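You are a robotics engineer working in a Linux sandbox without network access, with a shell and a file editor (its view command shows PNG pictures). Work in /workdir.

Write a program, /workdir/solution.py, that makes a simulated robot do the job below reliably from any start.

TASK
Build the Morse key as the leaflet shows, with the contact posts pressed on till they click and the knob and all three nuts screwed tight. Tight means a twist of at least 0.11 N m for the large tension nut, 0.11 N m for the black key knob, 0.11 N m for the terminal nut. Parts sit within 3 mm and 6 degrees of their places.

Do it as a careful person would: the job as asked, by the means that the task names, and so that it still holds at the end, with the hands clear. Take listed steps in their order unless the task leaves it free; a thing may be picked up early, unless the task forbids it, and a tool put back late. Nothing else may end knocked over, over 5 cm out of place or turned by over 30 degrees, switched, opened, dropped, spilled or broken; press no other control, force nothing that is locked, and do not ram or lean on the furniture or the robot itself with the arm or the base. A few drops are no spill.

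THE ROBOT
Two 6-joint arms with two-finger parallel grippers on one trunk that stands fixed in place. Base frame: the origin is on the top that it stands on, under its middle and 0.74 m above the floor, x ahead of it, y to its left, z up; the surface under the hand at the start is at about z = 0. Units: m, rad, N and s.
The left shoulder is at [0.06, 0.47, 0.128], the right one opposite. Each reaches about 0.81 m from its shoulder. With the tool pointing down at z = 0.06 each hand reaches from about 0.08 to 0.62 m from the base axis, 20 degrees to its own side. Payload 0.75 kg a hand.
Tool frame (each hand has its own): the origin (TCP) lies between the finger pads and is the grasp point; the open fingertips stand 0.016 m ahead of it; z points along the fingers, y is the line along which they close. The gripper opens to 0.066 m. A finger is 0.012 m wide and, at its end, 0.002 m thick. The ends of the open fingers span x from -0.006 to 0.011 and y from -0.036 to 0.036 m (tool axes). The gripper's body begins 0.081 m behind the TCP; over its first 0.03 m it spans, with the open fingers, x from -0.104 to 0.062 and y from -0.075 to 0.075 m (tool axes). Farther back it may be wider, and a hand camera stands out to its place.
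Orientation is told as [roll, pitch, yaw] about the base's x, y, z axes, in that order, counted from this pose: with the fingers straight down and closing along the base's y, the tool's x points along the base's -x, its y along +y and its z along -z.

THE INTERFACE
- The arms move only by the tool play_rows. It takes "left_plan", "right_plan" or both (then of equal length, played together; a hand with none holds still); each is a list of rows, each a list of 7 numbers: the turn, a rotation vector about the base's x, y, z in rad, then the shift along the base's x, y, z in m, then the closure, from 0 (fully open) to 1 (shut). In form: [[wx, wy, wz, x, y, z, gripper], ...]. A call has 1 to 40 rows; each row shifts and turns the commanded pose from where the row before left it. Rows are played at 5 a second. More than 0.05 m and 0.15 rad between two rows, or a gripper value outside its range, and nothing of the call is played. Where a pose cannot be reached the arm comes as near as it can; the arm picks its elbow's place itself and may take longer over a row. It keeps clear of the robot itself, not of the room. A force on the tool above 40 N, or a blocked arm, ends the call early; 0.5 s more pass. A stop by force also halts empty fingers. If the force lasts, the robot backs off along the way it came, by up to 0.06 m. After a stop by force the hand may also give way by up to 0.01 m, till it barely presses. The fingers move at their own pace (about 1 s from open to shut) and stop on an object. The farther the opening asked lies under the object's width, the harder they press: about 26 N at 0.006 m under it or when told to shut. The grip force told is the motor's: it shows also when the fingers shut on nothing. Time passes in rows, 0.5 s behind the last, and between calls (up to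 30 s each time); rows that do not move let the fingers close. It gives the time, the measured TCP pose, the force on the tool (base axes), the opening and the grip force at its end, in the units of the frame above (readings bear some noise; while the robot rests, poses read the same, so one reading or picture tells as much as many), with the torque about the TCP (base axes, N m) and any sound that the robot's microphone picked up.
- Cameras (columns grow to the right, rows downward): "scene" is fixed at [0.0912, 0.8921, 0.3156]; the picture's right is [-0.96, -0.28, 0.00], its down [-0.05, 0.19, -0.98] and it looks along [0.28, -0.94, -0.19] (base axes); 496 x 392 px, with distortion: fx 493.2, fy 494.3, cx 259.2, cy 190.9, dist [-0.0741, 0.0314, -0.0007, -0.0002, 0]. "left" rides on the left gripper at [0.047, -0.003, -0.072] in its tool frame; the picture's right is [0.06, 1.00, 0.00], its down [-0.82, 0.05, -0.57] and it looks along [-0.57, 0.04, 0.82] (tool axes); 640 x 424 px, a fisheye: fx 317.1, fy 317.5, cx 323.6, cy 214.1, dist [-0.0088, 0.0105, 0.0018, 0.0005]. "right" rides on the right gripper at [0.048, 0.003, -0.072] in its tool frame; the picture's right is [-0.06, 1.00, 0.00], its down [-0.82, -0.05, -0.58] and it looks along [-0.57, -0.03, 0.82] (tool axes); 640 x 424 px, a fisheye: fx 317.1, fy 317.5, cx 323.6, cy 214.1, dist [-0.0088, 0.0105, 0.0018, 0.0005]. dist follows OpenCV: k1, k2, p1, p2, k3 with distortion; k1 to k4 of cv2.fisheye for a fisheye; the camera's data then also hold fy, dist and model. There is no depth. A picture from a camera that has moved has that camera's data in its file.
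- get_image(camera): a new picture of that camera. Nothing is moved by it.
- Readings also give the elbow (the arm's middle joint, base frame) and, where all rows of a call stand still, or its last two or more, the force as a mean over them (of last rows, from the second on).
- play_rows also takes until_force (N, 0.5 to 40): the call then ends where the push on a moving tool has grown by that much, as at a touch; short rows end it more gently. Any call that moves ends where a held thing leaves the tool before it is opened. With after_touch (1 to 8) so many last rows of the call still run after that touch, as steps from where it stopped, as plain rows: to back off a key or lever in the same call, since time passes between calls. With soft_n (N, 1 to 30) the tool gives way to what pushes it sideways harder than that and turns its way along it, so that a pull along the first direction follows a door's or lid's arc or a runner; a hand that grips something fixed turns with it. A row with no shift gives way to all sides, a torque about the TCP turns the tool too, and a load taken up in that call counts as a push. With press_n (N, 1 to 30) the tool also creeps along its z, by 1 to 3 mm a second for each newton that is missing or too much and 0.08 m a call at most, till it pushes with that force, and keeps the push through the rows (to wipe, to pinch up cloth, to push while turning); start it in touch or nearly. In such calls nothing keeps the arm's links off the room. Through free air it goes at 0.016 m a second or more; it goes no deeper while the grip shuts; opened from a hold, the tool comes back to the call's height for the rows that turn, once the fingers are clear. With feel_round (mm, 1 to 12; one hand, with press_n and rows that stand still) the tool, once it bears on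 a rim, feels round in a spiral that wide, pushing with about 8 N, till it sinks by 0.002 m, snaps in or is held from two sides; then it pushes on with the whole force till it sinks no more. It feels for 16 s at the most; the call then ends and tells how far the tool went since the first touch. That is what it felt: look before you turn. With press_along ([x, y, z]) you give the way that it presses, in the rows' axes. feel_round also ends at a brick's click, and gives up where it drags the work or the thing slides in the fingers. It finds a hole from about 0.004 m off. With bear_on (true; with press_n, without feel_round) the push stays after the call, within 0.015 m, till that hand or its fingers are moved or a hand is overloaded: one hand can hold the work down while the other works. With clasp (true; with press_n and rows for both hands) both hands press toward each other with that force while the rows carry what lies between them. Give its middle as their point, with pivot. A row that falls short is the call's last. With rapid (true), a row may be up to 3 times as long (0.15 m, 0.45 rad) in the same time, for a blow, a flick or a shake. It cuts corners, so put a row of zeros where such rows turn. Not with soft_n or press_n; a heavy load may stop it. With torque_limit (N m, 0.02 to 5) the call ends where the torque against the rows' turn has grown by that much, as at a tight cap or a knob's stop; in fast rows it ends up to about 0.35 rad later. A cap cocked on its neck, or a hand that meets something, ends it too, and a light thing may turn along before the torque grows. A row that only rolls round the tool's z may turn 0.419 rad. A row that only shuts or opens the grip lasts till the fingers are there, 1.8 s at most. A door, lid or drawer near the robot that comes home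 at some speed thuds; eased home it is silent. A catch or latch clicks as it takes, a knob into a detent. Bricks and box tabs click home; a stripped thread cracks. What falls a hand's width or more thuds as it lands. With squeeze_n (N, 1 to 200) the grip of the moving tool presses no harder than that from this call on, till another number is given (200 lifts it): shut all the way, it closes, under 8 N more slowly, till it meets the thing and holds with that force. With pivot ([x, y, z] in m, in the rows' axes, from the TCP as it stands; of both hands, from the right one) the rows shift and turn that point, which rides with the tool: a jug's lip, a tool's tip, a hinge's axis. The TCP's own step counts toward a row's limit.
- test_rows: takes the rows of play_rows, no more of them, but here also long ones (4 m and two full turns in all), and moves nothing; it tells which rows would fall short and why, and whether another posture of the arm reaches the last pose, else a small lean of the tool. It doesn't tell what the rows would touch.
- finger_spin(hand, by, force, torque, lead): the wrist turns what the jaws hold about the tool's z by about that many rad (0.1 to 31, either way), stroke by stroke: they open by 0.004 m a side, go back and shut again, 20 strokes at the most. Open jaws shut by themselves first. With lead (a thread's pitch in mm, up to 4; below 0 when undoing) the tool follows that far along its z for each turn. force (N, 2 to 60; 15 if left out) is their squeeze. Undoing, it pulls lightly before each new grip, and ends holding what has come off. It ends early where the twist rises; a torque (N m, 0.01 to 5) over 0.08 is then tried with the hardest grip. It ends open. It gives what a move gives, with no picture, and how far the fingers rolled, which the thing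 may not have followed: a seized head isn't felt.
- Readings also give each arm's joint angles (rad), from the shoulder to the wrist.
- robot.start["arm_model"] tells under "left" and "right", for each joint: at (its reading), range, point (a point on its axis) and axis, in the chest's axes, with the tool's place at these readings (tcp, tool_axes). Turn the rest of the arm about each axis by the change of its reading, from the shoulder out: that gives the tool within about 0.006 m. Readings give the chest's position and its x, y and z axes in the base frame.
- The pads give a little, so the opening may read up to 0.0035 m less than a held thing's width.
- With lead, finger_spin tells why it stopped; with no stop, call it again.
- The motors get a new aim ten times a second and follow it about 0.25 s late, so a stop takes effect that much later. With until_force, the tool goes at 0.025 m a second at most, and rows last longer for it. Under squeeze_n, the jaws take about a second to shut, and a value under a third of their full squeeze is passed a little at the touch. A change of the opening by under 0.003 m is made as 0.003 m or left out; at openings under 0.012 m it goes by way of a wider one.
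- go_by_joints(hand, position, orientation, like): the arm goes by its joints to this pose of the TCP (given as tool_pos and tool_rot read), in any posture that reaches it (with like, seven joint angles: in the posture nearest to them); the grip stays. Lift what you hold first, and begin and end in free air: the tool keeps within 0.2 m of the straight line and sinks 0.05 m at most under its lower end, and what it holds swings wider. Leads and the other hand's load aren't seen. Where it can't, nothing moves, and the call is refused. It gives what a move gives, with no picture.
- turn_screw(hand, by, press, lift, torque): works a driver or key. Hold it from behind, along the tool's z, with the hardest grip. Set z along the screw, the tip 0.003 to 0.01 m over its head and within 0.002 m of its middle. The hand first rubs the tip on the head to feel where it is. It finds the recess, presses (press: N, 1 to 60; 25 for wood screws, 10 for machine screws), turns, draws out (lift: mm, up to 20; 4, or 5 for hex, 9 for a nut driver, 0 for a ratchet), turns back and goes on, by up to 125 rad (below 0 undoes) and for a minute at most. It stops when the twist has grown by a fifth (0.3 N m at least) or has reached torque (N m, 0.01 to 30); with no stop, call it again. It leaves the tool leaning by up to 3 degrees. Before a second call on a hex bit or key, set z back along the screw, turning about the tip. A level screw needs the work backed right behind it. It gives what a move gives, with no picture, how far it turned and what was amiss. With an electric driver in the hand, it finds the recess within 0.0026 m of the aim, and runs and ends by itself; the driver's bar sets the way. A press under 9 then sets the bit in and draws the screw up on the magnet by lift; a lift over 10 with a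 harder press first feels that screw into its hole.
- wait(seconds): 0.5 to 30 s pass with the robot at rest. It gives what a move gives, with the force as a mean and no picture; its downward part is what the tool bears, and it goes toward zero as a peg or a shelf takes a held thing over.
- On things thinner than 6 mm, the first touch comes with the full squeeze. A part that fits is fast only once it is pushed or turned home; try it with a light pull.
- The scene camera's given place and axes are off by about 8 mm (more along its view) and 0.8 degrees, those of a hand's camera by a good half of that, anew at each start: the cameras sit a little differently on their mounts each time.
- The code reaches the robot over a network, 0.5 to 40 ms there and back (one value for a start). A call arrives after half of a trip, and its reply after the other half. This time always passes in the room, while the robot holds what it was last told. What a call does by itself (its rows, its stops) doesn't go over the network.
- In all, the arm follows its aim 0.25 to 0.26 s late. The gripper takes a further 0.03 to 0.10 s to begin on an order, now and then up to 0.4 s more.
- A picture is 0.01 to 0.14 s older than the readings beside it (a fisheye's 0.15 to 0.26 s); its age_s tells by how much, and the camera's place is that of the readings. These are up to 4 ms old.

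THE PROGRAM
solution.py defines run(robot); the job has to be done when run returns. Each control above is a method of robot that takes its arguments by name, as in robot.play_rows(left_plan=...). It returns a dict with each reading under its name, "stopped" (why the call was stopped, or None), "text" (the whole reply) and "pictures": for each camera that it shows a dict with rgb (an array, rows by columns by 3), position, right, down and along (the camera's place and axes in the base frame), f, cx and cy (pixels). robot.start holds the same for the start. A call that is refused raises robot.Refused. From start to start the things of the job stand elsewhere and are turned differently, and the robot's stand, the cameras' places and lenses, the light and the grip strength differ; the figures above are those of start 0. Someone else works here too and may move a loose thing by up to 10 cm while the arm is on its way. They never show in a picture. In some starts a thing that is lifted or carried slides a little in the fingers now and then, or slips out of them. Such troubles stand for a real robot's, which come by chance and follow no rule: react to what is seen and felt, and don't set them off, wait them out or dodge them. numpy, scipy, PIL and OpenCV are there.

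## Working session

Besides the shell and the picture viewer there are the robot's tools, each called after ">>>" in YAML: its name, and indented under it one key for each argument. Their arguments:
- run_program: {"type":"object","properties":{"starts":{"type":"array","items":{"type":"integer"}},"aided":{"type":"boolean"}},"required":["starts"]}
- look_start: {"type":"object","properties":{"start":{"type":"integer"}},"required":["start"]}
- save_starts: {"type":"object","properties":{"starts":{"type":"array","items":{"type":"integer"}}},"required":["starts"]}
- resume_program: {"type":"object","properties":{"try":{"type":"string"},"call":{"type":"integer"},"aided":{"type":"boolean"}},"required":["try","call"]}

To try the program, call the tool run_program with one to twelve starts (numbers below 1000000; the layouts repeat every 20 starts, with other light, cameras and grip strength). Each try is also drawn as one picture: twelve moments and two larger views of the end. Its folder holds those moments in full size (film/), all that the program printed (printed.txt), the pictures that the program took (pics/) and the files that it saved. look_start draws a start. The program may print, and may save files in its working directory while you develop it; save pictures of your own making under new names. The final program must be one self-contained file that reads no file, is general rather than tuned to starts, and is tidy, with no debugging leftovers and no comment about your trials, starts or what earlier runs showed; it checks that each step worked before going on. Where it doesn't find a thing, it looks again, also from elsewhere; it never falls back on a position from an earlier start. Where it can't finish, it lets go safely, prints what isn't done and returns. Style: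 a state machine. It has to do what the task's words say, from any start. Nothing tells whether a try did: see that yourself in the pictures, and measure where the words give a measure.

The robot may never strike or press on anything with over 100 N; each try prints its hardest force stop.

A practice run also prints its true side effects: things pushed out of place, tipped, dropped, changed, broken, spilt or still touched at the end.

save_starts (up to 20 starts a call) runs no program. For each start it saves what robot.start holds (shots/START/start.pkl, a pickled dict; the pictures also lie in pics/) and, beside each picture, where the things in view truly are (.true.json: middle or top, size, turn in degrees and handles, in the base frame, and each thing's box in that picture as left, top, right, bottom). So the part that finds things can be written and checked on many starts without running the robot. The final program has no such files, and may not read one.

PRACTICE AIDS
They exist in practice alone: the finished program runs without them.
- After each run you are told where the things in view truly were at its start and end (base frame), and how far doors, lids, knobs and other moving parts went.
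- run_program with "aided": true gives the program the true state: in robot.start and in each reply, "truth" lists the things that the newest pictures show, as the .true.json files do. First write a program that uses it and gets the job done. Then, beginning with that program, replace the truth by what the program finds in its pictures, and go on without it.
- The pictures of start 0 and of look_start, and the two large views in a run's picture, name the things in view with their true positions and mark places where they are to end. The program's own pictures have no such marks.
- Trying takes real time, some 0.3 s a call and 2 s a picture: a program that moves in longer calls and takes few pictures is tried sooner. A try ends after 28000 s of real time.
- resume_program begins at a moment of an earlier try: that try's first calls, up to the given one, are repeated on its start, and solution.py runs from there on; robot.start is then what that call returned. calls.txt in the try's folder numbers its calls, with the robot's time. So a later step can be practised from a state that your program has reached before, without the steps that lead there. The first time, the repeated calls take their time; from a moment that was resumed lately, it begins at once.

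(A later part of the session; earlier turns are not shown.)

>>> run_program:
  starts: [153,154,155,156,157,158,159,160,161,162,163,164]
  aided: true

```text
start 153: the program ran to its end; ended at 1358 s after 1023 calls; force stops 0; side effects: none; picture: runs/039_start153/film.png
truly, at the start (base frame, m): brass bearing cradle middle [0.372, 0.209, 0.027], turned -11.0 degrees; coil spring middle [0.293, -0.055, 0.02], turned -20.0 degrees; brass key lever middle [0.285, -0.104, 0.022], turned 87.0 degrees; white bush middle [0.315, 0.278, 0.014], turned 141.0 degrees; brown finger plate middle [0.38, -0.21, 0.02], turned -90.0 degrees; green collar middle [0.205, 0.194, 0.015], turned 173.0 degrees; red collar middle [0.17, -0.072, 0.005], turned 35.0 degrees; contact post middle [0.368, -0.045, 0.017], turned -56.0 degrees; contact post middle [0.472, 0.176, 0.01], turned -4.0 degrees; large tension nut middle [0.283, -0.23, 0.017], turned 85.0 degrees; black key knob middle [0.445, -0.231, 0.024], turned 156.0 degrees; terminal nut middle [0.191, 0.054, 0.017], turned 176.0 degrees; terminal nut middle [0.218, 0.095, 0.017], turned 69.0 degrees; morse key base middle [0.32, 0.03, 0.043], turned -90.0 degrees; beige job board middle [0.32, 0.03, 0.012], turned -90.0 degrees; morse key leaflet middle [0.592, 0.05, 0.133], turned -90.0 degrees
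truly, at the end (base frame, m): brass bearing cradle middle [0.329, 0.027, 0.045], turned 91.0 degrees; coil spring middle [0.301, 0.026, 0.038], turned 25.0 degrees; brass key lever middle [0.307, 0.026, 0.06], turned -88.0 degrees; white bush middle [0.301, 0.026, 0.062], turned 122.0 degrees; brown finger plate middle [0.246, 0.023, 0.06], turned -130.0 degrees; green collar middle [0.373, 0.065, 0.035], turned -173.0 degrees; red collar middle [0.374, -0.01, 0.035], turned 86.0 degrees; contact post middle [0.365, 0.027, 0.038], turned -151.0 degrees; contact post middle [0.273, 0.026, 0.038], turned -108.0 degrees; large tension nut middle [0.301, 0.026, 0.072], turned 35.0 degrees; black key knob middle [0.245, 0.023, 0.076], turned 135.0 degrees; terminal nut middle [0.373, 0.065, 0.046], turned 179.0 degrees; terminal nut middle [0.374, -0.011, 0.046], turned 20.0 degrees; duster middle [0.302, 0.501, 0.018], its own corners [[0.232, 0.476, 0.001], [0.18, 0.528, 0.007], [0.45, 0.507, 0.001], [0.328, 0.386, 0.001]], 28% lying open; morse key base middle [0.315, 0.026, 0.043], turned -89.0 degrees; beige job board middle [0.32, 0.03, 0.012], turned -90.0 degrees
The terminal nut is tight: 0.16 N m after 6.2 turns.
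The terminal nut is tight: 0.17 N m after 6.1 turns.
The large tension nut is tight: 0.16 N m after 6.2 turns.
The black key knob is tight: 0.37 N m after 6.2 turns.
The Morse key is built.
end done 13 END sim 1358 real 3664 cpu 89 mem 212

start 154: the program ran to its end; ended at 1293 s after 968 calls; force stops 3, the hardest at 40 N; side effects: none; picture: runs/039_start154/film.png
truly, at the start (base frame, m): brass bearing cradle middle [0.476, 0.12, 0.027], turned 89.0 degrees; coil spring middle [0.462, 0.222, 0.02], turned 37.0 degrees; brass key lever middle [0.443, -0.305, 0.022], turned 127.0 degrees; white bush middle [0.33, 0.112, 0.014], turned 167.0 degrees; brown finger plate middle [0.43, -0.26, 0.02], turned -90.0 degrees; green collar middle [0.292, 0.125, 0.015], turned -19.0 degrees; red collar middle [0.284, -0.149, 0.015], turned -2.0 degrees; contact post middle [0.447, -0.112, 0.017], turned -133.0 degrees; contact post middle [0.505, 0.036, 0.017], turned -90.0 degrees; large tension nut middle [0.222, -0.044, 0.01], turned -52.0 degrees; black key knob middle [0.382, -0.162, 0.024], turned -158.0 degrees; terminal nut middle [0.321, 0.258, 0.017], turned -14.0 degrees; terminal nut middle [0.262, 0.028, 0.017], turned -107.0 degrees; morse key base middle [0.37, -0.02, 0.043], turned -90.0 degrees; beige job board middle [0.37, -0.02, 0.012], turned -90.0 degrees; morse key leaflet middle [0.642, 0.005, 0.133], turned -91.0 degrees
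truly, at the end (base frame, m): brass bearing cradle middle [0.379, -0.023, 0.045], turned 92.0 degrees; coil spring middle [0.351, -0.023, 0.038], turned -13.0 degrees; brass key lever middle [0.357, -0.024, 0.06], turned -87.0 degrees; white bush middle [0.351, -0.025, 0.062], turned 168.0 degrees; brown finger plate middle [0.295, -0.027, 0.06], turned -118.0 degrees; contact post middle [0.322, -0.025, 0.038], turned -112.0 degrees; large tension nut middle [0.35, -0.024, 0.072], turned 30.0 degrees; black key knob middle [0.295, -0.027, 0.076], turned 155.0 degrees; terminal nut middle [0.423, -0.06, 0.046], turned -25.0 degrees; duster middle [0.352, 0.451, 0.018], its own corners [[0.282, 0.426, 0.001], [0.23, 0.478, 0.007], [0.5, 0.456, 0.001], [0.378, 0.336, 0.001]], 28% lying open; morse key base middle [0.364, -0.024, 0.043], turned -88.0 degrees
The terminal nut is tight: 0.16 N m after 6.2 turns.
Setback: the terminal nut jammed.
The terminal nut is tight: 0.20 N m after 6.1 turns.
The large tension nut is tight: 0.25 N m after 6.2 turns.
The black key knob is tight: 0.36 N m after 6.2 turns.
The Morse key is built.
end done 13 END sim 1293 real 3585 cpu 87 mem 209

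start 155: the program ran to its end; ended at 1567 s after 1146 calls; force stops 0; side effects: none; picture: runs/039_start155/film.png
truly, at the start (base frame, m): brass bearing cradle middle [0.367, 0.133, 0.027], turned 29.0 degrees; coil spring middle [0.204, 0.075, 0.02], turned -48.0 degrees; brass key lever middle [0.312, -0.245, 0.03], turned -90.0 degrees; white bush middle [0.257, 0.209, 0.014], turned 107.0 degrees; brown finger plate middle [0.38, -0.31, 0.02], turned -90.0 degrees; green collar middle [0.309, 0.191, 0.015], turned 50.0 degrees; red collar middle [0.207, -0.214, 0.015], turned 59.0 degrees; contact post middle [0.436, -0.154, 0.017], turned 126.0 degrees; contact post middle [0.452, -0.068, 0.017], turned 159.0 degrees; large tension nut middle [0.267, -0.186, 0.017], turned 33.0 degrees; black key knob middle [0.44, -0.344, 0.024], turned 23.0 degrees; terminal nut middle [0.209, 0.156, 0.017], turned -118.0 degrees; terminal nut middle [0.377, 0.256, 0.007], turned -68.0 degrees; morse key base middle [0.32, -0.07, 0.043], turned -90.0 degrees; beige job board middle [0.32, -0.07, 0.012], turned -90.0 degrees; morse key leaflet middle [0.601, -0.101, 0.133], turned -90.0 degrees
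truly, at the end (base frame, m): brass bearing cradle middle [0.333, -0.076, 0.045], turned -93.0 degrees; coil spring middle [0.304, -0.075, 0.038], turned -108.0 degrees; brass key lever middle [0.311, -0.075, 0.06], turned -93.0 degrees; white bush middle [0.305, -0.074, 0.062], turned -163.0 degrees; brown finger plate middle [0.25, -0.072, 0.06], turned -118.0 degrees; green collar middle [0.378, -0.04, 0.035], turned 168.0 degrees; red collar middle [0.375, -0.116, 0.035], turned 73.0 degrees; contact post middle [0.277, -0.073, 0.038], turned 109.0 degrees; contact post middle [0.369, -0.078, 0.038], turned -64.0 degrees; large tension nut middle [0.305, -0.075, 0.072], turned -108.0 degrees; black key knob middle [0.249, -0.071, 0.076], turned 34.0 degrees; terminal nut middle [0.375, -0.116, 0.046], turned -38.0 degrees; terminal nut middle [0.378, -0.04, 0.046], turned 23.0 degrees; duster middle [0.302, 0.401, 0.018], its own corners [[0.232, 0.376, 0.001], [0.18, 0.428, 0.007], [0.45, 0.406, 0.001], [0.328, 0.286, 0.001]], 28% lying open; morse key base middle [0.319, -0.075, 0.043], turned -93.0 degrees; beige job board middle [0.32, -0.07, 0.012], turned -90.0 degrees
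Setback: the contact post did not click.
The terminal nut is tight: 0.15 N m after 6.5 turns.
Setback: the terminal nut slid in the fingers.
Setback: the terminal nut slid in the fingers.
The terminal nut is tight: 0.20 N m after 6.2 turns.
Setback: the large tension nut slipped from the fingers.
Setback: the large tension nut was not where it had been seen.
Setback: the large tension nut was not where it had been seen.
The large tension nut is tight: 0.26 N m after 6.2 turns.
The black key knob is tight: 0.26 N m after 6.1 turns.
The Morse key is built.
end done 13 END sim 1567 real 3960 cpu 96 mem 210

start 156: the program ran to its end; ended at 1844 s after 1093 calls; force stops 2, the hardest at 40 N; side effects: none; picture: runs/039_start156/film.png
truly, at the start (base frame, m): brass bearing cradle middle [0.452, -0.155, 0.027], turned -88.0 degrees; coil spring middle [0.31, -0.219, 0.02], turned 166.0 degrees; brass key lever middle [0.271, -0.35, 0.022], turned 161.0 degrees; white bush middle [0.407, 0.211, 0.014], turned -114.0 degrees; brown finger plate middle [0.38, -0.31, 0.02], turned -90.0 degrees; green collar middle [0.223, 0.07, 0.015], turned 34.0 degrees; red collar middle [0.158, -0.264, 0.005], turned -177.0 degrees; contact post middle [0.443, -0.09, 0.017], turned 115.0 degrees; contact post middle [0.444, -0.252, 0.017], turned -178.0 degrees; large tension nut middle [0.317, 0.036, 0.017], turned 34.0 degrees; black key knob middle [0.447, -0.299, 0.024], turned 65.0 degrees; terminal nut middle [0.254, 0.189, 0.017], turned -26.0 degrees; terminal nut middle [0.259, 0.074, 0.017], turned -134.0 degrees; morse key base middle [0.32, -0.07, 0.043], turned -90.0 degrees; beige job board middle [0.32, -0.07, 0.012], turned -90.0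 degrees; morse key leaflet middle [0.592, -0.168, 0.133], turned -89.0 degrees
truly, at the end (base frame, m): brass bearing cradle middle [0.338, -0.074, 0.045], turned 83.0 degrees; coil spring middle [0.311, -0.069, 0.038], turned 134.0 degrees; brass key lever middle [0.316, -0.071, 0.06], turned -97.0 degrees; white bush middle [0.31, -0.07, 0.062], turned 22.0 degrees; brown finger plate middle [0.254, -0.064, 0.06], turned -131.0 degrees; green collar middle [0.387, -0.041, 0.035], turned 21.0 degrees; red collar middle [0.377, -0.117, 0.035], turned 153.0 degrees; contact post middle [0.283, -0.066, 0.038], turned -36.0 degrees; contact post middle [0.374, -0.078, 0.038], turned -39.0 degrees; large tension nut middle [0.31, -0.07, 0.077], turned -75.0 degrees; black key knob middle [0.447, -0.299, 0.024], turned 65.0 degrees; terminal nut middle [0.377, -0.117, 0.046], turned -91.0 degrees; terminal nut middle [0.387, -0.042, 0.046], turned 167.0 degrees; duster middle [0.303, 0.401, 0.017], its own corners [[0.233, 0.376, 0.001], [0.18, 0.428, 0.006], [0.454, 0.404, 0.001], [0.328, 0.286, 0.001]], 29% lying open; morse key base middle [0.324, -0.072, 0.043], turned -98.0 degrees; beige job board middle [0.32, -0.07, 0.012], turned -90.0 degrees
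The terminal nut is tight: 0.22 N m after 6.2 turns.
The terminal nut is tight: 0.19 N m after 6.2 turns.
Setback: the large tension nut slipped from the fingers.
Setback: the large tension nut was not found.
Setback: the large tension nut was not where it had been seen.
Setback: the large tension nut was not where it had been seen.
Setback: the large tension nut was not found.
Setback: the large tension nut was not where it had been seen.
Setback: the large tension nut was not where it had been seen.
Setback: the large tension nut was not found.
Setback: the large tension nut was not found.
Setback: the large tension nut was not where it had been seen.
Setback: the large tension nut was not found.
Setback: the large tension nut was not where it had been seen.
Setback: the large tension nut was not where it had been seen.
Setback: the large tension nut was not where it had been seen.
Setback: the large tension nut was not found.
Setback: the large tension nut could not be gripped.
Setback: the large tension nut was not found.
Setback: the large tension nut could not be gripped.
Setback: the large tension nut could not be gripped.
Setback: the large tension nut was not where it had been seen.
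Setback: the large tension nut could not be gripped.
Not done: large tension nut, black key knob (the large tension nut could not be gripped).
end done 11 END sim 1844 real 4223 cpu 162 mem 211

start 157: the program ran to its end; ended at 1282 s after 954 calls; force stops 0; side effects: none; picture: runs/039_start157/film.png
truly, at the start (base frame, m): brass bearing cradle middle [0.409, 0.148, 0.027], turned 100.0 degrees; coil spring middle [0.29, 0.179, 0.02], turned 131.0 degrees; brass key lever middle [0.312, -0.195, 0.03], turned -90.0 degrees; white bush middle [0.192, 0.216, 0.014], turned -102.0 degrees; brown finger plate middle [0.38, -0.26, 0.02], turned -90.0 degrees; green collar middle [0.33, 0.187, 0.015], turned 19.0 degrees; red collar middle [0.224, -0.285, 0.015], turned 66.0 degrees; contact post middle [0.422, -0.089, 0.017], turned -15.0 degrees; contact post middle [0.453, 0.028, 0.017], turned -99.0 degrees; large tension nut middle [0.312, -0.246, 0.017], turned 102.0 degrees; black key knob middle [0.171, -0.065, 0.014], turned 168.0 degrees; terminal nut middle [0.252, 0.211, 0.017], turned -150.0 degrees; terminal nut middle [0.447, 0.222, 0.017], turned 176.0 degrees; morse key base middle [0.32, -0.02, 0.043], turned -90.0 degrees; beige job board middle [0.32, -0.02, 0.012], turned -90.0 degrees; morse key leaflet middle [0.592, -0.046, 0.133], turned -90.0 degrees
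truly, at the end (base frame, m): brass bearing cradle middle [0.328, -0.019, 0.045], turned 91.0 degrees; coil spring middle [0.299, -0.019, 0.038], turned 168.0 degrees; brass key lever middle [0.306, -0.021, 0.06], turned -89.0 degrees; white bush middle [0.3, -0.021, 0.062], turned -49.0 degrees; brown finger plate middle [0.244, -0.022, 0.06], turned -121.0 degrees; green collar middle [0.371, 0.02, 0.035], turned 15.0 degrees; red collar middle [0.373, -0.056, 0.035], turned 74.0 degrees; contact post middle [0.364, -0.018, 0.038], turned -7.0 degrees; contact post middle [0.272, -0.021, 0.038], turned 69.0 degrees; large tension nut middle [0.3, -0.02, 0.072], turned 49.0 degrees; black key knob middle [0.244, -0.022, 0.076], turned 105.0 degrees; terminal nut middle [0.373, -0.056, 0.046], turned 125.0 degrees; terminal nut middle [0.371, 0.02, 0.046], turned 137.0 degrees; duster middle [0.302, 0.451, 0.018], its own corners [[0.232, 0.426, 0.001], [0.18, 0.478, 0.007], [0.45, 0.457, 0.001], [0.328, 0.336, 0.001]], 28% lying open; morse key base middle [0.314, -0.02, 0.043], turned -88.0 degrees; beige job board middle [0.32, -0.02, 0.012], turned -90.0 degrees
Setback: the contact post was not where it had been seen.
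The terminal nut is tight: 0.16 N m after 6.2 turns.
The terminal nut is tight: 0.19 N m after 6.2 turns.
The large tension nut is tight: 0.25 N m after 6.2 turns.
The black key knob is tight: 0.35 N m after 6.2 turns.
The Morse key is built.
end done 13 END sim 1282 real 3336 cpu 101 mem 210

start 158: the program ran to its end; ended at 1462 s after 1046 calls; force stops 0; side effects: none; picture: runs/039_start158/film.png
truly, at the start (base frame, m): brass bearing cradle middle [0.356, -0.213, 0.027], turned 9.0 degrees; coil spring middle [0.16, -0.012, 0.006], turned 90.0 degrees; brass key lever middle [0.275, -0.264, 0.026], turned 88.0 degrees; white bush middle [0.365, 0.124, 0.014], turned -126.0 degrees; brown finger plate middle [0.38, -0.36, 0.02], turned -90.0 degrees; green collar middle [0.318, 0.104, 0.015], turned 85.0 degrees; red collar middle [0.183, -0.182, 0.015], turned 14.0 degrees; contact post middle [0.45, 0.031, 0.017], turned 130.0 degrees; contact post middle [0.442, -0.021, 0.017], turned -153.0 degrees; large tension nut middle [0.395, -0.413, 0.017], turned 74.0 degrees; black key knob middle [0.312, -0.321, 0.024], turned -93.0 degrees; terminal nut middle [0.156, 0.107, 0.007], turned 11.0 degrees; terminal nut middle [0.187, -0.063, 0.017], turned -27.0 degrees; duster middle [0.302, 0.351, 0.018], its own corners [[0.232, 0.326, 0.001], [0.18, 0.378, 0.007], [0.45, 0.356, 0.001], [0.328, 0.236, 0.001]], 28% lying open; morse key base middle [0.32, -0.12, 0.043], turned -90.0 degrees; beige job board middle [0.32, -0.12, 0.012], turned -90.0 degrees
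truly, at the end (base frame, m): brass bearing cradle middle [0.331, -0.128, 0.045], turned -94.0 degrees; coil spring middle [0.303, -0.126, 0.038], turned 19.0 degrees; brass key lever middle [0.309, -0.127, 0.06], turned -95.0 degrees; white bush middle [0.303, -0.127, 0.062], turned -148.0 degrees; brown finger plate middle [0.247, -0.122, 0.06], turned -109.0 degrees; green collar middle [0.377, -0.093, 0.035], turned -67.0 degrees; red collar middle [0.373, -0.169, 0.035], turned -13.0 degrees; contact post middle [0.367, -0.131, 0.038], turned -156.0 degrees; contact post middle [0.275, -0.125, 0.038], turned -116.0 degrees; large tension nut middle [0.303, -0.127, 0.072], turned 44.0 degrees; black key knob middle [0.247, -0.122, 0.076], turned -118.0 degrees; terminal nut middle [0.377, -0.093, 0.046], turned -152.0 degrees; terminal nut middle [0.372, -0.169, 0.046], turned -82.0 degrees; duster middle [0.302, 0.351, 0.018], its own corners [[0.232, 0.326, 0.001], [0.18, 0.378, 0.007], [0.45, 0.356, 0.001], [0.328, 0.236, 0.001]], 28% lying open; morse key base middle [0.317, -0.128, 0.043], turned -94.0 degrees; beige job board middle [0.32, -0.12, 0.012], turned -90.0 degrees
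Setback: the contact post was not found.
The terminal nut is tight: 0.17 N m after 6.1 turns.
The terminal nut is tight: 0.22 N m after 6.2 turns.
The large tension nut is tight: 0.25 N m after 6.2 turns.
The black key knob is tight: 0.38 N m after 6.2 turns.
The Morse key is built.
end done 13 END sim 1462 real 3724 cpu 129 mem 211

start 159: the program ran to its end; ended at 1359 s after 1052 calls; force stops 0; side effects: none; picture: runs/039_start159/film.png
truly, at the start (base frame, m): brass bearing cradle middle [0.42, 0.206, 0.027], turned -108.0 degrees; coil spring middle [0.209, 0.074, 0.02], turned 115.0 degrees; brass key lever middle [0.286, -0.1, 0.022], turned -46.0 degrees; white bush middle [0.196, 0.244, 0.014], turned 82.0 degrees; brown finger plate middle [0.38, -0.21, 0.02], turned -90.0 degrees; green collar middle [0.233, 0.293, 0.015], turned -118.0 degrees; red collar middle [0.248, -0.284, 0.007], turned -19.0 degrees; contact post middle [0.381, -0.044, 0.017], turned 113.0 degrees; contact post middle [0.339, 0.114, 0.017], turned 177.0 degrees; large tension nut middle [0.212, -0.006, 0.017], turned 10.0 degrees; black key knob middle [0.435, -0.252, 0.024], turned 179.0 degrees; terminal nut middle [0.304, 0.168, 0.017], turned 148.0 degrees; terminal nut middle [0.319, 0.266, 0.017], turned 92.0 degrees; morse key base middle [0.32, 0.03, 0.043], turned -90.0 degrees; beige job board middle [0.32, 0.03, 0.012], turned -90.0 degrees; morse key leaflet middle [0.58, 0.032, 0.133], turned -88.0 degrees
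truly, at the end (base frame, m): brass bearing cradle middle [0.326, 0.026, 0.045], turned -89.0 degrees; coil spring middle [0.298, 0.024, 0.038], turned 163.0 degrees; brass key lever middle [0.304, 0.025, 0.06], turned -88.0 degrees; white bush middle [0.298, 0.024, 0.062], turned 74.0 degrees; brown finger plate middle [0.242, 0.023, 0.06], turned -134.0 degrees; green collar middle [0.369, 0.065, 0.035], turned -128.0 degrees; red collar middle [0.37, -0.012, 0.035], turned 120.0 degrees; contact post middle [0.362, 0.026, 0.038], turned 24.0 degrees; large tension nut middle [0.298, 0.025, 0.072], turned 12.0 degrees; black key knob middle [0.242, 0.023, 0.076], turned 157.0 degrees; terminal nut middle [0.369, 0.064, 0.046], turned 118.0 degrees; terminal nut middle [0.371, -0.012, 0.046], turned 49.0 degrees; duster middle [0.302, 0.501, 0.018], its own corners [[0.232, 0.476, 0.001], [0.18, 0.528, 0.007], [0.45, 0.507, 0.001], [0.328, 0.386, 0.001]], 28% lying open; morse key base middle [0.312, 0.025, 0.043], turned -89.0 degrees; beige job board middle [0.32, 0.03, 0.012], turned -90.0 degrees
The terminal nut is tight: 0.16 N m after 6.2 turns.
The terminal nut is tight: 0.19 N m after 6.2 turns.
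The large tension nut is tight: 0.23 N m after 6.2 turns.
The black key knob is tight: 0.39 N m after 6.2 turns.
The Morse key is built.
end done 13 END sim 1359 real 3564 cpu 88 mem 212

start 160: the program ran to its end; ended at 1315 s after 984 calls; force stops 0; side effects: none; picture: runs/039_start160/film.png
truly, at the start (base frame, m): brass bearing cradle middle [0.495, 0.172, 0.027], turned -175.0 degrees; coil spring middle [0.444, 0.303, 0.02], turned -106.0 degrees; brass key lever middle [0.475, -0.275, 0.021], turned -14.0 degrees; white bush middle [0.288, 0.225, 0.014], turned -96.0 degrees; brown finger plate middle [0.43, -0.21, 0.02], turned -90.0 degrees; green collar middle [0.325, 0.31, 0.015], turned 23.0 degrees; red collar middle [0.254, -0.087, 0.015], turned -18.0 degrees; contact post middle [0.407, 0.203, 0.017], turned -119.0 degrees; contact post middle [0.533, -0.011, 0.007], turned -57.0 degrees; large tension nut middle [0.342, 0.116, 0.017], turned -87.0 degrees; black key knob middle [0.346, -0.111, 0.024], turned 8.0 degrees; terminal nut middle [0.254, 0.148, 0.017], turned 58.0 degrees; terminal nut middle [0.286, 0.304, 0.017], turned 135.0 degrees; duster middle [0.352, 0.501, 0.018], its own corners [[0.282, 0.476, 0.001], [0.23, 0.528, 0.007], [0.5, 0.506, 0.001], [0.378, 0.386, 0.001]], 28% lying open; morse key base middle [0.37, 0.03, 0.043], turned -90.0 degrees; beige job board middle [0.37, 0.03, 0.012], turned -90.0 degrees
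truly, at the end (base frame, m): brass bearing cradle middle [0.382, 0.041, 0.045], turned -88.0 degrees; coil spring middle [0.353, 0.039, 0.038], turned -93.0 degrees; brass key lever middle [0.36, 0.04, 0.06], turned -89.0 degrees; white bush middle [0.354, 0.04, 0.062], turned -109.0 degrees; brown finger plate middle [0.298, 0.039, 0.06], turned -133.0 degrees; green collar middle [0.425, 0.08, 0.035], turned 91.0 degrees; red collar middle [0.427, 0.004, 0.035], turned -31.0 degrees; contact post middle [0.326, 0.039, 0.038], turned 82.0 degrees; contact post middle [0.418, 0.042, 0.038], turned 39.0 degrees; large tension nut middle [0.354, 0.04, 0.072], turned -140.0 degrees; black key knob middle [0.298, 0.04, 0.077], turned -51.0 degrees; terminal nut middle [0.425, 0.08, 0.046], turned 47.0 degrees; terminal nut middle [0.427, 0.004, 0.046], turned 127.0 degrees; duster middle [0.352, 0.501, 0.018], its own corners [[0.282, 0.476, 0.001], [0.23, 0.528, 0.007], [0.5, 0.506, 0.001], [0.378, 0.386, 0.001]], 28% lying open; morse key base middle [0.368, 0.04, 0.043], turned -89.0 degrees; beige job board middle [0.37, 0.03, 0.012], turned -90.0 degrees
Setback: the terminal nut could not be gripped for tightening.
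The terminal nut is tight: 0.22 N m after 6.2 turns.
The terminal nut is tight: 0.23 N m after 6.1 turns.
The large tension nut is tight: 0.19 N m after 6.1 turns.
The black key knob is tight: 0.32 N m after 6.2 turns.
The Morse key is built.
end done 13 END sim 1314 real 3365 cpu 77 mem 211

start 161: the program ran to its end; ended at 1349 s after 1000 calls; force stops 0; side effects: none; picture: runs/039_start161/film.png
truly, at the start (base frame, m): brass bearing cradle middle [0.438, 0.136, 0.027], turned 74.0 degrees; coil spring middle [0.297, -0.236, 0.02], turned 11.0 degrees; brass key lever middle [0.388, -0.361, 0.022], turned -32.0 degrees; white bush middle [0.165, -0.108, 0.007], turned 104.0 degrees; brown finger plate middle [0.38, -0.31, 0.02], turned -90.0 degrees; green collar middle [0.398, 0.213, 0.015], turned -169.0 degrees; red collar middle [0.199, -0.28, 0.015], turned -31.0 degrees; contact post middle [0.433, -0.002, 0.017], turned -95.0 degrees; contact post middle [0.472, 0.018, 0.007], turned -135.0 degrees; large tension nut middle [0.292, -0.185, 0.017], turned 28.0 degrees; black key knob middle [0.29, -0.31, 0.024], turned -90.0 degrees; terminal nut middle [0.193, -0.031, 0.017], turned -147.0 degrees; terminal nut middle [0.217, 0.188, 0.017], turned 117.0 degrees; morse key base middle [0.32, -0.07, 0.043], turned -90.0 degrees; beige job board middle [0.32, -0.07, 0.012], turned -90.0 degrees; morse key leaflet middle [0.589, -0.074, 0.133], turned -90.0 degrees
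truly, at the end (base frame, m): brass bearing cradle middle [0.331, -0.081, 0.045], turned -93.0 degrees; coil spring middle [0.303, -0.08, 0.038], turned -11.0 degrees; brass key lever middle [0.309, -0.08, 0.06], turned -93.0 degrees; white bush middle [0.303, -0.079, 0.062], turned -164.0 degrees; brown finger plate middle [0.247, -0.077, 0.06], turned -122.0 degrees; green collar middle [0.377, -0.045, 0.035], turned -64.0 degrees; red collar middle [0.373, -0.121, 0.035], turned -43.0 degrees; contact post middle [0.275, -0.078, 0.038], turned 91.0 degrees; contact post middle [0.367, -0.083, 0.038], turned 166.0 degrees; large tension nut middle [0.303, -0.08, 0.072], turned -40.0 degrees; black key knob middle [0.247, -0.077, 0.076], turned -123.0 degrees; terminal nut middle [0.377, -0.045, 0.046], turned 153.0 degrees; terminal nut middle [0.373, -0.121, 0.046], turned 57.0 degrees; duster middle [0.302, 0.401, 0.018], its own corners [[0.232, 0.376, 0.001], [0.18, 0.428, 0.007], [0.45, 0.407, 0.001], [0.328, 0.286, 0.001]], 28% lying open; morse key base middle [0.317, -0.08, 0.043], turned -93.0 degrees; beige job board middle [0.319, -0.07, 0.012], turned -90.0 degrees
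Setback: the contact post was not where it had been seen.
The terminal nut is tight: 0.20 N m after 6.2 turns.
The terminal nut is tight: 0.20 N m after 6.2 turns.
The large tension nut is tight: 0.25 N m after 6.2 turns.
The black key knob is tight: 0.37 N m after 6.2 turns.
The Morse key is built.
end done 13 END sim 1349 real 3684 cpu 100 mem 210

start 162: the program ran to its end; ended at 1635 s after 1173 calls; force stops 0; side effects: none; picture: runs/039_start162/film.png
truly, at the start (base frame, m): brass bearing cradle middle [0.45, 0.123, 0.027], turned -101.0 degrees; coil spring middle [0.286, -0.168, 0.02], turned -158.0 degrees; brass key lever middle [0.432, -0.36, 0.022], turned 156.0 degrees; white bush middle [0.336, 0.2, 0.014], turned -172.0 degrees; brown finger plate middle [0.38, -0.31, 0.02], turned -90.0 degrees; green collar middle [0.158, 0.031, 0.005], turned 67.0 degrees; red collar middle [0.22, -0.162, 0.015], turned 47.0 degrees; contact post middle [0.433, -0.032, 0.017], turned -68.0 degrees; contact post middle [0.417, -0.258, 0.017], turned 10.0 degrees; large tension nut middle [0.282, 0.071, 0.017], turned -166.0 degrees; black key knob middle [0.31, -0.317, 0.024], turned -54.0 degrees; terminal nut middle [0.201, 0.096, 0.017], turned 60.0 degrees; terminal nut middle [0.237, 0.165, 0.017], turned -36.0 degrees; morse key base middle [0.32, -0.07, 0.043], turned -90.0 degrees; beige job board middle [0.32, -0.07, 0.012], turned -90.0 degrees; morse key leaflet middle [0.593, -0.04, 0.133], turned -88.0 degrees
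truly, at the end (base frame, m): brass bearing cradle middle [0.33, -0.08, 0.045], turned -94.0 degrees; coil spring middle [0.301, -0.078, 0.038], turned -177.0 degrees; brass key lever middle [0.309, -0.079, 0.06], turned -94.0 degrees; white bush middle [0.303, -0.078, 0.062], turned -23.0 degrees; brown finger plate middle [0.247, -0.074, 0.06], turned -125.0 degrees; green collar middle [0.378, -0.045, 0.035], turned 63.0 degrees; red collar middle [0.372, -0.121, 0.035], turned 26.0 degrees; contact post middle [0.275, -0.075, 0.038], turned 88.0 degrees; contact post middle [0.366, -0.083, 0.038], turned -6.0 degrees; large tension nut middle [0.303, -0.078, 0.072], turned 121.0 degrees; black key knob middle [0.247, -0.074, 0.077], turned -71.0 degrees; terminal nut middle [0.377, -0.045, 0.046], turned 12.0 degrees; terminal nut middle [0.371, -0.121, 0.046], turned -68.0 degrees; duster middle [0.302, 0.401, 0.018], its own corners [[0.232, 0.376, 0.001], [0.18, 0.428, 0.007], [0.45, 0.406, 0.001], [0.328, 0.286, 0.001]], 28% lying open; morse key base middle [0.317, -0.079, 0.043], turned -95.0 degrees; beige job board middle [0.32, -0.071, 0.012], turned -90.0 degrees
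Setback: the contact post was not where it had been seen.
Setback: the contact post did not click.
Setback: the contact post slipped from the fingers.
Setback: the contact post did not click.
Setback: the brass bearing cradle was not where it had been seen.
Setback: the brass bearing cradle was not found.
The terminal nut is tight: 0.17 N m after 6.1 turns.
The terminal nut is tight: 0.15 N m after 6.4 turns.
The large tension nut is tight: 0.19 N m after 6.1 turns.
The black key knob is tight: 0.32 N m after 6.2 turns.
The Morse key is built.
end done 13 END sim 1635 real 4163 cpu 125 mem 210

start 163: the program ran to its end; ended at 1418 s after 1082 calls; force stops 0; side effects: none; picture: runs/039_start163/film.png
truly, at the start (base frame, m): brass bearing cradle middle [0.494, -0.047, 0.027], turned 51.0 degrees; coil spring middle [0.344, -0.171, 0.02], turned 153.0 degrees; brass key lever middle [0.362, -0.245, 0.03], turned -90.0 degrees; white bush middle [0.465, 0.181, 0.014], turned -20.0 degrees; brown finger plate middle [0.43, -0.31, 0.02], turned -90.0 degrees; green collar middle [0.469, 0.241, 0.007], turned 1.0 degrees; red collar middle [0.269, -0.235, 0.015], turned -69.0 degrees; contact post middle [0.486, -0.099, 0.017], turned 67.0 degrees; contact post middle [0.489, -0.189, 0.017], turned -121.0 degrees; large tension nut middle [0.38, -0.175, 0.017], turned -90.0 degrees; black key knob middle [0.34, -0.31, 0.024], turned -90.0 degrees; terminal nut middle [0.301, 0.073, 0.017], turned -54.0 degrees; terminal nut middle [0.236, -0.015, 0.017], turned 100.0 degrees; morse key base middle [0.37, -0.07, 0.043], turned -90.0 degrees; beige job board middle [0.37, -0.07, 0.012], turned -90.0 degrees; morse key leaflet middle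 [0.638, -0.04, 0.133], turned -91.0 degrees
truly, at the end (base frame, m): brass bearing cradle middle [0.384, -0.073, 0.045], turned -91.0 degrees; coil spring middle [0.354, -0.072, 0.038], turned 127.0 degrees; brass key lever middle [0.362, -0.073, 0.06], turned -91.0 degrees; white bush middle [0.356, -0.073, 0.062], turned -179.0 degrees; brown finger plate middle [0.299, -0.072, 0.06], turned -110.0 degrees; green collar middle [0.428, -0.035, 0.035], turned 111.0 degrees; red collar middle [0.427, -0.111, 0.035], turned -49.0 degrees; contact post middle [0.328, -0.072, 0.038], turned -82.0 degrees; contact post middle [0.42, -0.073, 0.038], turned -76.0 degrees; large tension nut middle [0.356, -0.072, 0.072], turned -152.0 degrees; black key knob middle [0.3, -0.072, 0.076], turned -127.0 degrees; terminal nut middle [0.427, -0.111, 0.046], turned -92.0 degrees; terminal nut middle [0.428, -0.035, 0.046], turned 42.0 degrees; duster middle [0.352, 0.401, 0.018], its own corners [[0.282, 0.376, 0.001], [0.23, 0.428, 0.007], [0.5, 0.407, 0.001], [0.378, 0.286, 0.001]], 28% lying open; morse key base middle [0.37, -0.072, 0.043], turned -91.0 degrees; beige job board middle [0.37, -0.07, 0.012], turned -90.0 degrees
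Setback: the contact post did not click.
Setback: the contact post did not click.
The terminal nut is tight: 0.15 N m after 6.2 turns.
The terminal nut is tight: 0.17 N m after 6.2 turns.
The large tension nut is tight: 0.21 N m after 6.2 turns.
The black key knob is tight: 0.42 N m after 6.2 turns.
The Morse key is built.
end done 13 END sim 1418 real 3679 cpu 89 mem 211

start 164: the program ran to its end; ended at 1506 s after 1090 calls; force stops 0; side effects: none; picture: runs/039_start164/film.png
truly, at the start (base frame, m): brass bearing cradle middle [0.455, 0.136, 0.027], turned -73.0 degrees; coil spring middle [0.297, 0.201, 0.02], turned -179.0 degrees; brass key lever middle [0.468, -0.303, 0.025], turned 163.0 degrees; white bush middle [0.334, 0.175, 0.014], turned -54.0 degrees; brown finger plate middle [0.43, -0.31, 0.02], turned -90.0 degrees; green collar middle [0.373, 0.203, 0.015], turned -178.0 degrees; red collar middle [0.302, -0.275, 0.015], turned 127.0 degrees; contact post middle [0.483, -0.032, 0.017], turned 148.0 degrees; contact post middle [0.485, -0.201, 0.017], turned 66.0 degrees; large tension nut middle [0.24, 0.049, 0.017], turned -166.0 degrees; black key knob middle [0.363, -0.211, 0.024], turned -165.0 degrees; terminal nut middle [0.249, -0.099, 0.017], turned 55.0 degrees; terminal nut middle [0.198, -0.032, 0.007], turned 124.0 degrees; morse key base middle [0.37, -0.07, 0.043], turned -90.0 degrees; beige job board middle [0.37, -0.07, 0.012], turned -90.0 degrees; duster middle [0.352, 0.401, 0.018], its own corners [[0.282, 0.376, 0.001], [0.23, 0.428, 0.007], [0.5, 0.406, 0.001], [0.378, 0.286, 0.001]], 28% lying open
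truly, at the end (base frame, m): brass bearing cradle middle [0.381, -0.077, 0.045], turned 87.0 degrees; coil spring middle [0.352, -0.076, 0.038], turned -37.0 degrees; brass key lever middle [0.359, -0.076, 0.06], turned -93.0 degrees; white bush middle [0.353, -0.075, 0.062], turned 130.0 degrees; brown finger plate middle [0.298, -0.074, 0.06], turned -128.0 degrees; contact post middle [0.325, -0.074, 0.038], turned -87.0 degrees; large tension nut middle [0.353, -0.075, 0.072], turned 95.0 degrees; black key knob middle [0.297, -0.073, 0.076], turned 168.0 degrees; terminal nut middle [0.423, -0.117, 0.046], turned 18.0 degrees; terminal nut middle [0.427, -0.041, 0.046], turned 9.0 degrees; duster middle [0.352, 0.401, 0.018], its own corners [[0.282, 0.376, 0.001], [0.23, 0.428, 0.007], [0.5, 0.406, 0.001], [0.378, 0.286, 0.001]], 28% lying open; morse key base middle [0.367, -0.076, 0.043], turned -93.0 degrees; beige job board middle [0.369, -0.07, 0.012], turned -90.0 degrees
Setback: the contact post was not where it had been seen.
Setback: the green collar does not sit down on its seat.
Setback: the green collar was not where it had been seen.
Setback: the green collar was not found.
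The terminal nut is tight: 0.26 N m after 6.2 turns.
The terminal nut is tight: 0.18 N m after 6.2 turns.
The large tension nut is tight: 0.27 N m after 6.2 turns.
The black key knob is tight: 0.34 N m after 6.1 turns.
The Morse key is built.
end done 13 END sim 1506 real 3753 cpu 79 mem 211
```

```bash
cd /workdir && grep -n "tnut call" runs/039_start156/trace.txt | head -5; awk '/INSPECT tnut/{p=1} p' runs/039_start156/trace.txt | grep -v " reg True" | cut -c1-190 | head -90
```

```text
505:INSPECT tnut call 659 sim 922 real 2491 cpu 92
509:PLAN tnut call 663 sim 932 real 2510 cpu 92
511:PICK tnut call 663 sim 932 real 2510 cpu 93
516:CARRY tnut call 675 sim 951 real 2540 cpu 93
519:SURVEY tnut call 677 sim 955 real 2545 cpu 93
INSPECT tnut call 659 sim 922 real 2491 cpu 92
   review True tnut 1.20 [-3.2 107.7 16.3] t0 d121 true [-3 106 17] t0 y34
PLAN tnut call 663 sim 932 real 2510 cpu 92
   plan Rfit 0.2(0,2>3)
PICK tnut call 663 sim 932 real 2510 cpu 93
   confirm 1.17 [-3.3 106.1 16.3] t0 d-177 by [-0.1 -1.6 0.0] true [-3 106 17] t0 y34
   settle 6 [-0.3 -0.3 0.0 0.3 -0.1 0.6]
   grip 20.5 33.0
CARRY tnut call 675 sim 951 real 2540 cpu 93
   !!676 stopped in row 9 (right hand): the held thing left the tool; the commanded pose is now the measured one
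   SETBACK the large tension nut slipped from the fingers
SURVEY tnut call 677 sim 955 real 2545 cpu 93
   stock 1 knob 0.90 [136 -229]
   SETBACK the large tension nut was not found
SURVEY tnut call 702 sim 988 real 2622 cpu 96
   stock 1 tnut 0.34 [-66 439]; knob 0.77 [139 -232]; tnut 0.67 [-3 26]; tnut 0.72 [-6 -42]; tnut 0.55 [9 45]; tnut 0.44 [-22 447]
INSPECT tnut call 727 sim 1025 real 2710 cpu 103
   review True tnut 0.63 [-25.1 -23.9 34.9] t180 d42 true [-14 -5 77] t0 y21
INSPECT tnut call 731 sim 1040 real 2733 cpu 103
   review True tnut 0.65 [-1.5 14.0 34.9] t180 d119 true [-14 -5 77] t0 y21
PLAN tnut call 735 sim 1051 real 2753 cpu 104
   plan Llay 47.0(0,41>-47)@33,183
PICK tnut call 735 sim 1051 real 2754 cpu 104
   confirm -0.15 [-9.8 3.6 34.8] t180 d92 by [-8.3 -10.4 -0.0] true [-14 -5 77] t0 y21
   SETBACK the large tension nut was not where it had been seen
INSPECT tnut call 738 sim 1061 real 2775 cpu 105
   review False tnut 0.65
PLAN tnut call 742 sim 1075 real 2801 cpu 105
   plan Rlay 22.5(0,-48>42)@5,-123
PICK tnut call 742 sim 1075 real 2802 cpu 105
   confirm -0.20 [-25.8 -23.1 34.9] t180 d127 by [-0.7 0.8 0.1] true [-14 -5 77] t0 y24
   SETBACK the large tension nut was not where it had been seen
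INSPECT tnut call 745 sim 1084 real 2818 cpu 105
   review False tnut 0.63
INSPECT tnut call 749 sim 1097 real 2838 cpu 106
   review False tnut 0.55
INSPECT tnut call 753 sim 1107 real 2857 cpu 106
   #756 reg False [0.0 0.0 0.0 0.0 0.0 0.0] base [0.3 -6.5 -4.9]
   review False tnut 0.44
INSPECT tnut call 758 sim 1117 real 2881 cpu 107
   #760 reg False [0.0 0.0 0.0 0.0 0.0 0.0] base [0.3 -6.5 -4.9]
   review False tnut 0.34
   SETBACK the large tension nut was not found
SURVEY tnut call 762 sim 1128 real 2912 cpu 107
   stock 1 knob 0.89 [138 -234]; tnut 0.73 [-7 31]; tnut 0.50 [-11 -56]; tnut 0.45 [-9 46]; tnut 0.58 [-8 -45]
INSPECT tnut call 787 sim 1162 real 3008 cpu 114
   review False tnut 0.73
INSPECT tnut call 791 sim 1178 real 3035 cpu 114
   review True tnut 0.73 [-5.1 -34.3 34.9] t180 d27 true [-14 -5 77] t0 y24
PLAN tnut call 795 sim 1190 real 3056 cpu 115
   plan Rlay 43.9(0,42>-47)@-34,-120
PICK tnut call 795 sim 1190 real 3057 cpu 115
   confirm -0.14 [-5.2 -32.9 35.0] t180 d92 by [-0.1 1.4 0.1] true [-14 -5 77] t0 y24
   SETBACK the large tension nut was not where it had been seen
INSPECT tnut call 797 sim 1197 real 3069 cpu 115
   review True tnut 0.64 [-7.9 -22.4 34.9] t180 d-177 true [-14 -5 77] t0 y24
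PLAN tnut call 801 sim 1208 real 3086 cpu 116
   plan Rlay 64.2(0,59>-29)@-6,-120
PICK tnut call 801 sim 1208 real 3087 cpu 116
   confirm -0.11 [-8.1 -21.6 34.7] t180 d157 by [-0.2 0.9 -0.2] true [-14 -5 77] t0 y24
   SETBACK the large tension nut was not where it had been seen
INSPECT tnut call 803 sim 1215 real 3096 cpu 117
   review False tnut 0.64
INSPECT tnut call 807 sim 1225 real 3109 cpu 117
   review False tnut 0.50
INSPECT tnut call 811 sim 1238 real 3126 cpu 117
   review False tnut 0.45
   SETBACK the large tension nut was not found
SURVEY tnut call 815 sim 1248 real 3147 cpu 118
   stock 1 knob 0.90 [135 -229]
   SETBACK the large tension nut was not found
SURVEY tnut call 840 sim 1283 real 3234 cpu 122
   stock 1 tnut 0.34 [-63 440]; knob 0.78 [139 -232]; tnut 0.67 [-4 26]; tnut 0.75 [-6 -42]; tnut 0.55 [9 45]
INSPECT tnut call 865 sim 1320 real 3305 cpu 127
   review False tnut 0.75
INSPECT tnut call 869 sim 1335 real 3325 cpu 128
   review True tnut 0.66 [-9.2 13.4 34.9] t180 d174 true [-14 -5 77] t0 y24
PLAN tnut call 873 sim 1346 real 3343 cpu 128
   plan Llay 46.0(0,-35>53n)@5,153
PICK tnut call 873 sim 1346 real 3344 cpu 128
   confirm -0.19 [-17.9 4.6 34.8] t180 d136 by [-8.7 -8.8 -0.0] true [-14 -5 77] t0 y24
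   SETBACK the large tension nut was not where it had been seen
INSPECT tnut call 876 sim 1355 real 3358 cpu 129
   review False tnut 0.66
INSPECT tnut call 880 sim 1369 real 3381 cpu 129
   review False tnut 0.55
INSPECT tnut call 884 sim 1381 real 3397 cpu 129
   #888 reg False [0.0 0.0 0.0 0.0 0.0 0.0] base [0.2 -6.7 -4.8]
   review False tnut 0.34
   SETBACK the large tension nut was not found
```

```bash
cd /workdir && grep -n -B14 -A12 "jammed" runs/039_start154/trace.txt | cut -c1-220; grep -n "!!" runs/039_start154/trace.txt runs/039_start156/trace.txt | cut -c1-250
```

```text
388-   roll 0.41 tw 0.03 gap 15.4 [-0.7 1.2 0.1] at 5.08 lag 8
389-   roll 0.41 tw 0.06 gap 15.4 [-0.2 0.2 -0.1] at 5.15 lag 15
390-   roll 0.41 tw 0.05 gap 15.4 [-0.2 0.3 0.0] at 5.21 lag 8
391-   roll 0.41 tw 0.01 gap 15.4 [-0.0 0.3 0.0] at 5.28 lag 12
392-   roll 0.38 tw 0.02 gap 15.4 [0.2 0.1 0.0] at 5.34 lag 11
393-   !!538 stopped in row 1 (left hand): the force on the tool passed its limit at 40 N (the readings are from after the stop); the commanded pose is now the measured one
394-SCREW nut call 539 sim 747 real 2081 cpu 73
395-   #542 reg True [-0.0 -0.0 -0.0 -0.2 -0.6 0.0] base [-2.6 -1.7 -1.8]
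396-   fit nut 0.65 [0.0 -0.0 0.0 0.1 0.0 0.0] true [57 34 47] t0 y113
397-   settle 5 [0.8 -0.3 0.1 0.1 0.5 0.9]
398-   grip 15.4 33.3
399-   roll 0.41 tw 0.03 gap 15.4 [-0.1 0.6 0.0] at 5.40 lag 11
400-   !!550 stopped in row 2 (left hand): the force on the tool passed its limit at 40 N (the readings are from after the stop); the commanded pose is now the measured one
401-   roll 0.41 tw -0.03 gap 15.4 [-1.3 1.4 2.5] at 5.47 lag 0
402:   SETBACK the terminal nut jammed
403-CHECK nut call 553 sim 762 real 2114 cpu 73
404-   #556 reg True [-0.0 0.1 0.2 0.6 0.6 0.2] base [-3.6 -0.5 -0.3]
405-   sight 0.78 [-0.0 -0.4 -0.0 0.2 -0.3 -0.5] [55.3 37.1 46.4] t0 d173 true [55 37 47] t0 y81
406-APPROACH nut call 556 sim 770 real 2127 cpu 74
407-SCREW nut call 557 sim 775 real 2133 cpu 74
408-   #560 reg True [-0.2 0.1 -0.2 -0.8 -0.1 -0.0] base [-3.6 -0.7 -0.4]
409-   fit nut 0.73 [-0.0 0.1 -0.0 0.2 0.1 0.0] true [55 37 47] t0 y81
410-   settle 7 [-0.9 0.2 -0.2 -1.1 -1.8 -12.8]
411-   settle 4 [-0.3 -0.3 -0.2 0.6 0.5 0.7]
412-   grip 15.7 33.4
413-   roll 0.41 tw 0.03 gap 15.4 [0.5 -0.3 0.1] at 5.49 lag 15
414-   roll 0.41 tw 0.04 gap 15.7 [-0.1 -0.7 0.1] at 5.55 lag 11
runs/039_start154/trace.txt:51:   !!81 heard: snap
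runs/039_start154/trace.txt:99:   !!128 heard: snap
runs/039_start154/trace.txt:393:   !!538 stopped in row 1 (left hand): the force on the tool passed its limit at 40 N (the readings are from after the stop); the commanded pose is now the measured one
runs/039_start154/trace.txt:400:   !!550 stopped in row 2 (left hand): the force on the tool passed its limit at 40 N (the readings are from after the stop); the commanded pose is now the measured one
runs/039_start154/trace.txt:421:   !!581 stopped in row 1 (right hand): the force on the tool passed its limit at 40 N (the readings are from after the stop); the commanded pose is now the measured one
runs/039_start156/trace.txt:51:   !!81 heard: snap
runs/039_start156/trace.txt:99:   !!130 heard: snap
runs/039_start156/trace.txt:517:   !!676 stopped in row 9 (right hand): the held thing left the tool; the commanded pose is now the measured one
runs/039_start156/trace.txt:734:   !!1032 stopped in row 6 (right hand): the force on the tool passed its limit at 40 N (the readings are from after the stop); the commanded pose is now the measured one
runs/039_start156/trace.txt:735:   !!1033 stopped in row 2 (right hand): the force on the tool passed its limit at 40 N (the readings are from after the stop); the commanded pose is now the measured one
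```

```bash
cd /workdir && for d in runs/039_*; do echo $d $(grep -E "ASIDE|CENTRE" $d/trace.txt | sed -E 's/ +ASIDE seen ([-0-9.]+).*plate \[[-0-9.]+ ([-0-9.]+)\].*/\1(\2)/; s/CENTRE (\w+).*/C-\1/' | uniq | tr '\n' ' '); done
```

```text
runs/039_start153 1.7(1.8) C-plate -0.7(-1.2) -2.0(-2.3)
runs/039_start154 -0.8(-1.5) -1.0(-1.0)
runs/039_start155 -0.5(-0.5) 0.7(0.1)
runs/039_start156 0.2(0.4)
runs/039_start157 2.5(2.7) C-plate -0.6(-1.3) -0.0(-0.2)
runs/039_start158 2.2(2.3) C-plate 0.5(0.3) 0.9(1.4)
runs/039_start159 2.5(2.5) C-plate -1.2(-1.5) C-plate -1.3(-1.5) C-plate -1.0(-0.5) -0.2(-0.7)
runs/039_start160 -0.2(0.2) 0.7(0.5)
runs/039_start161 0.2(0.5) 0.1(-0.3)
runs/039_start162 -1.2(-1.0) C-plate -0.0(-0.0) -0.9(-0.9)
runs/039_start163 0.8(0.8) -0.2(-0.7)
runs/039_start164 2.3(3.2) C-plate -0.3(-0.8) -1.0(-1.4)
```

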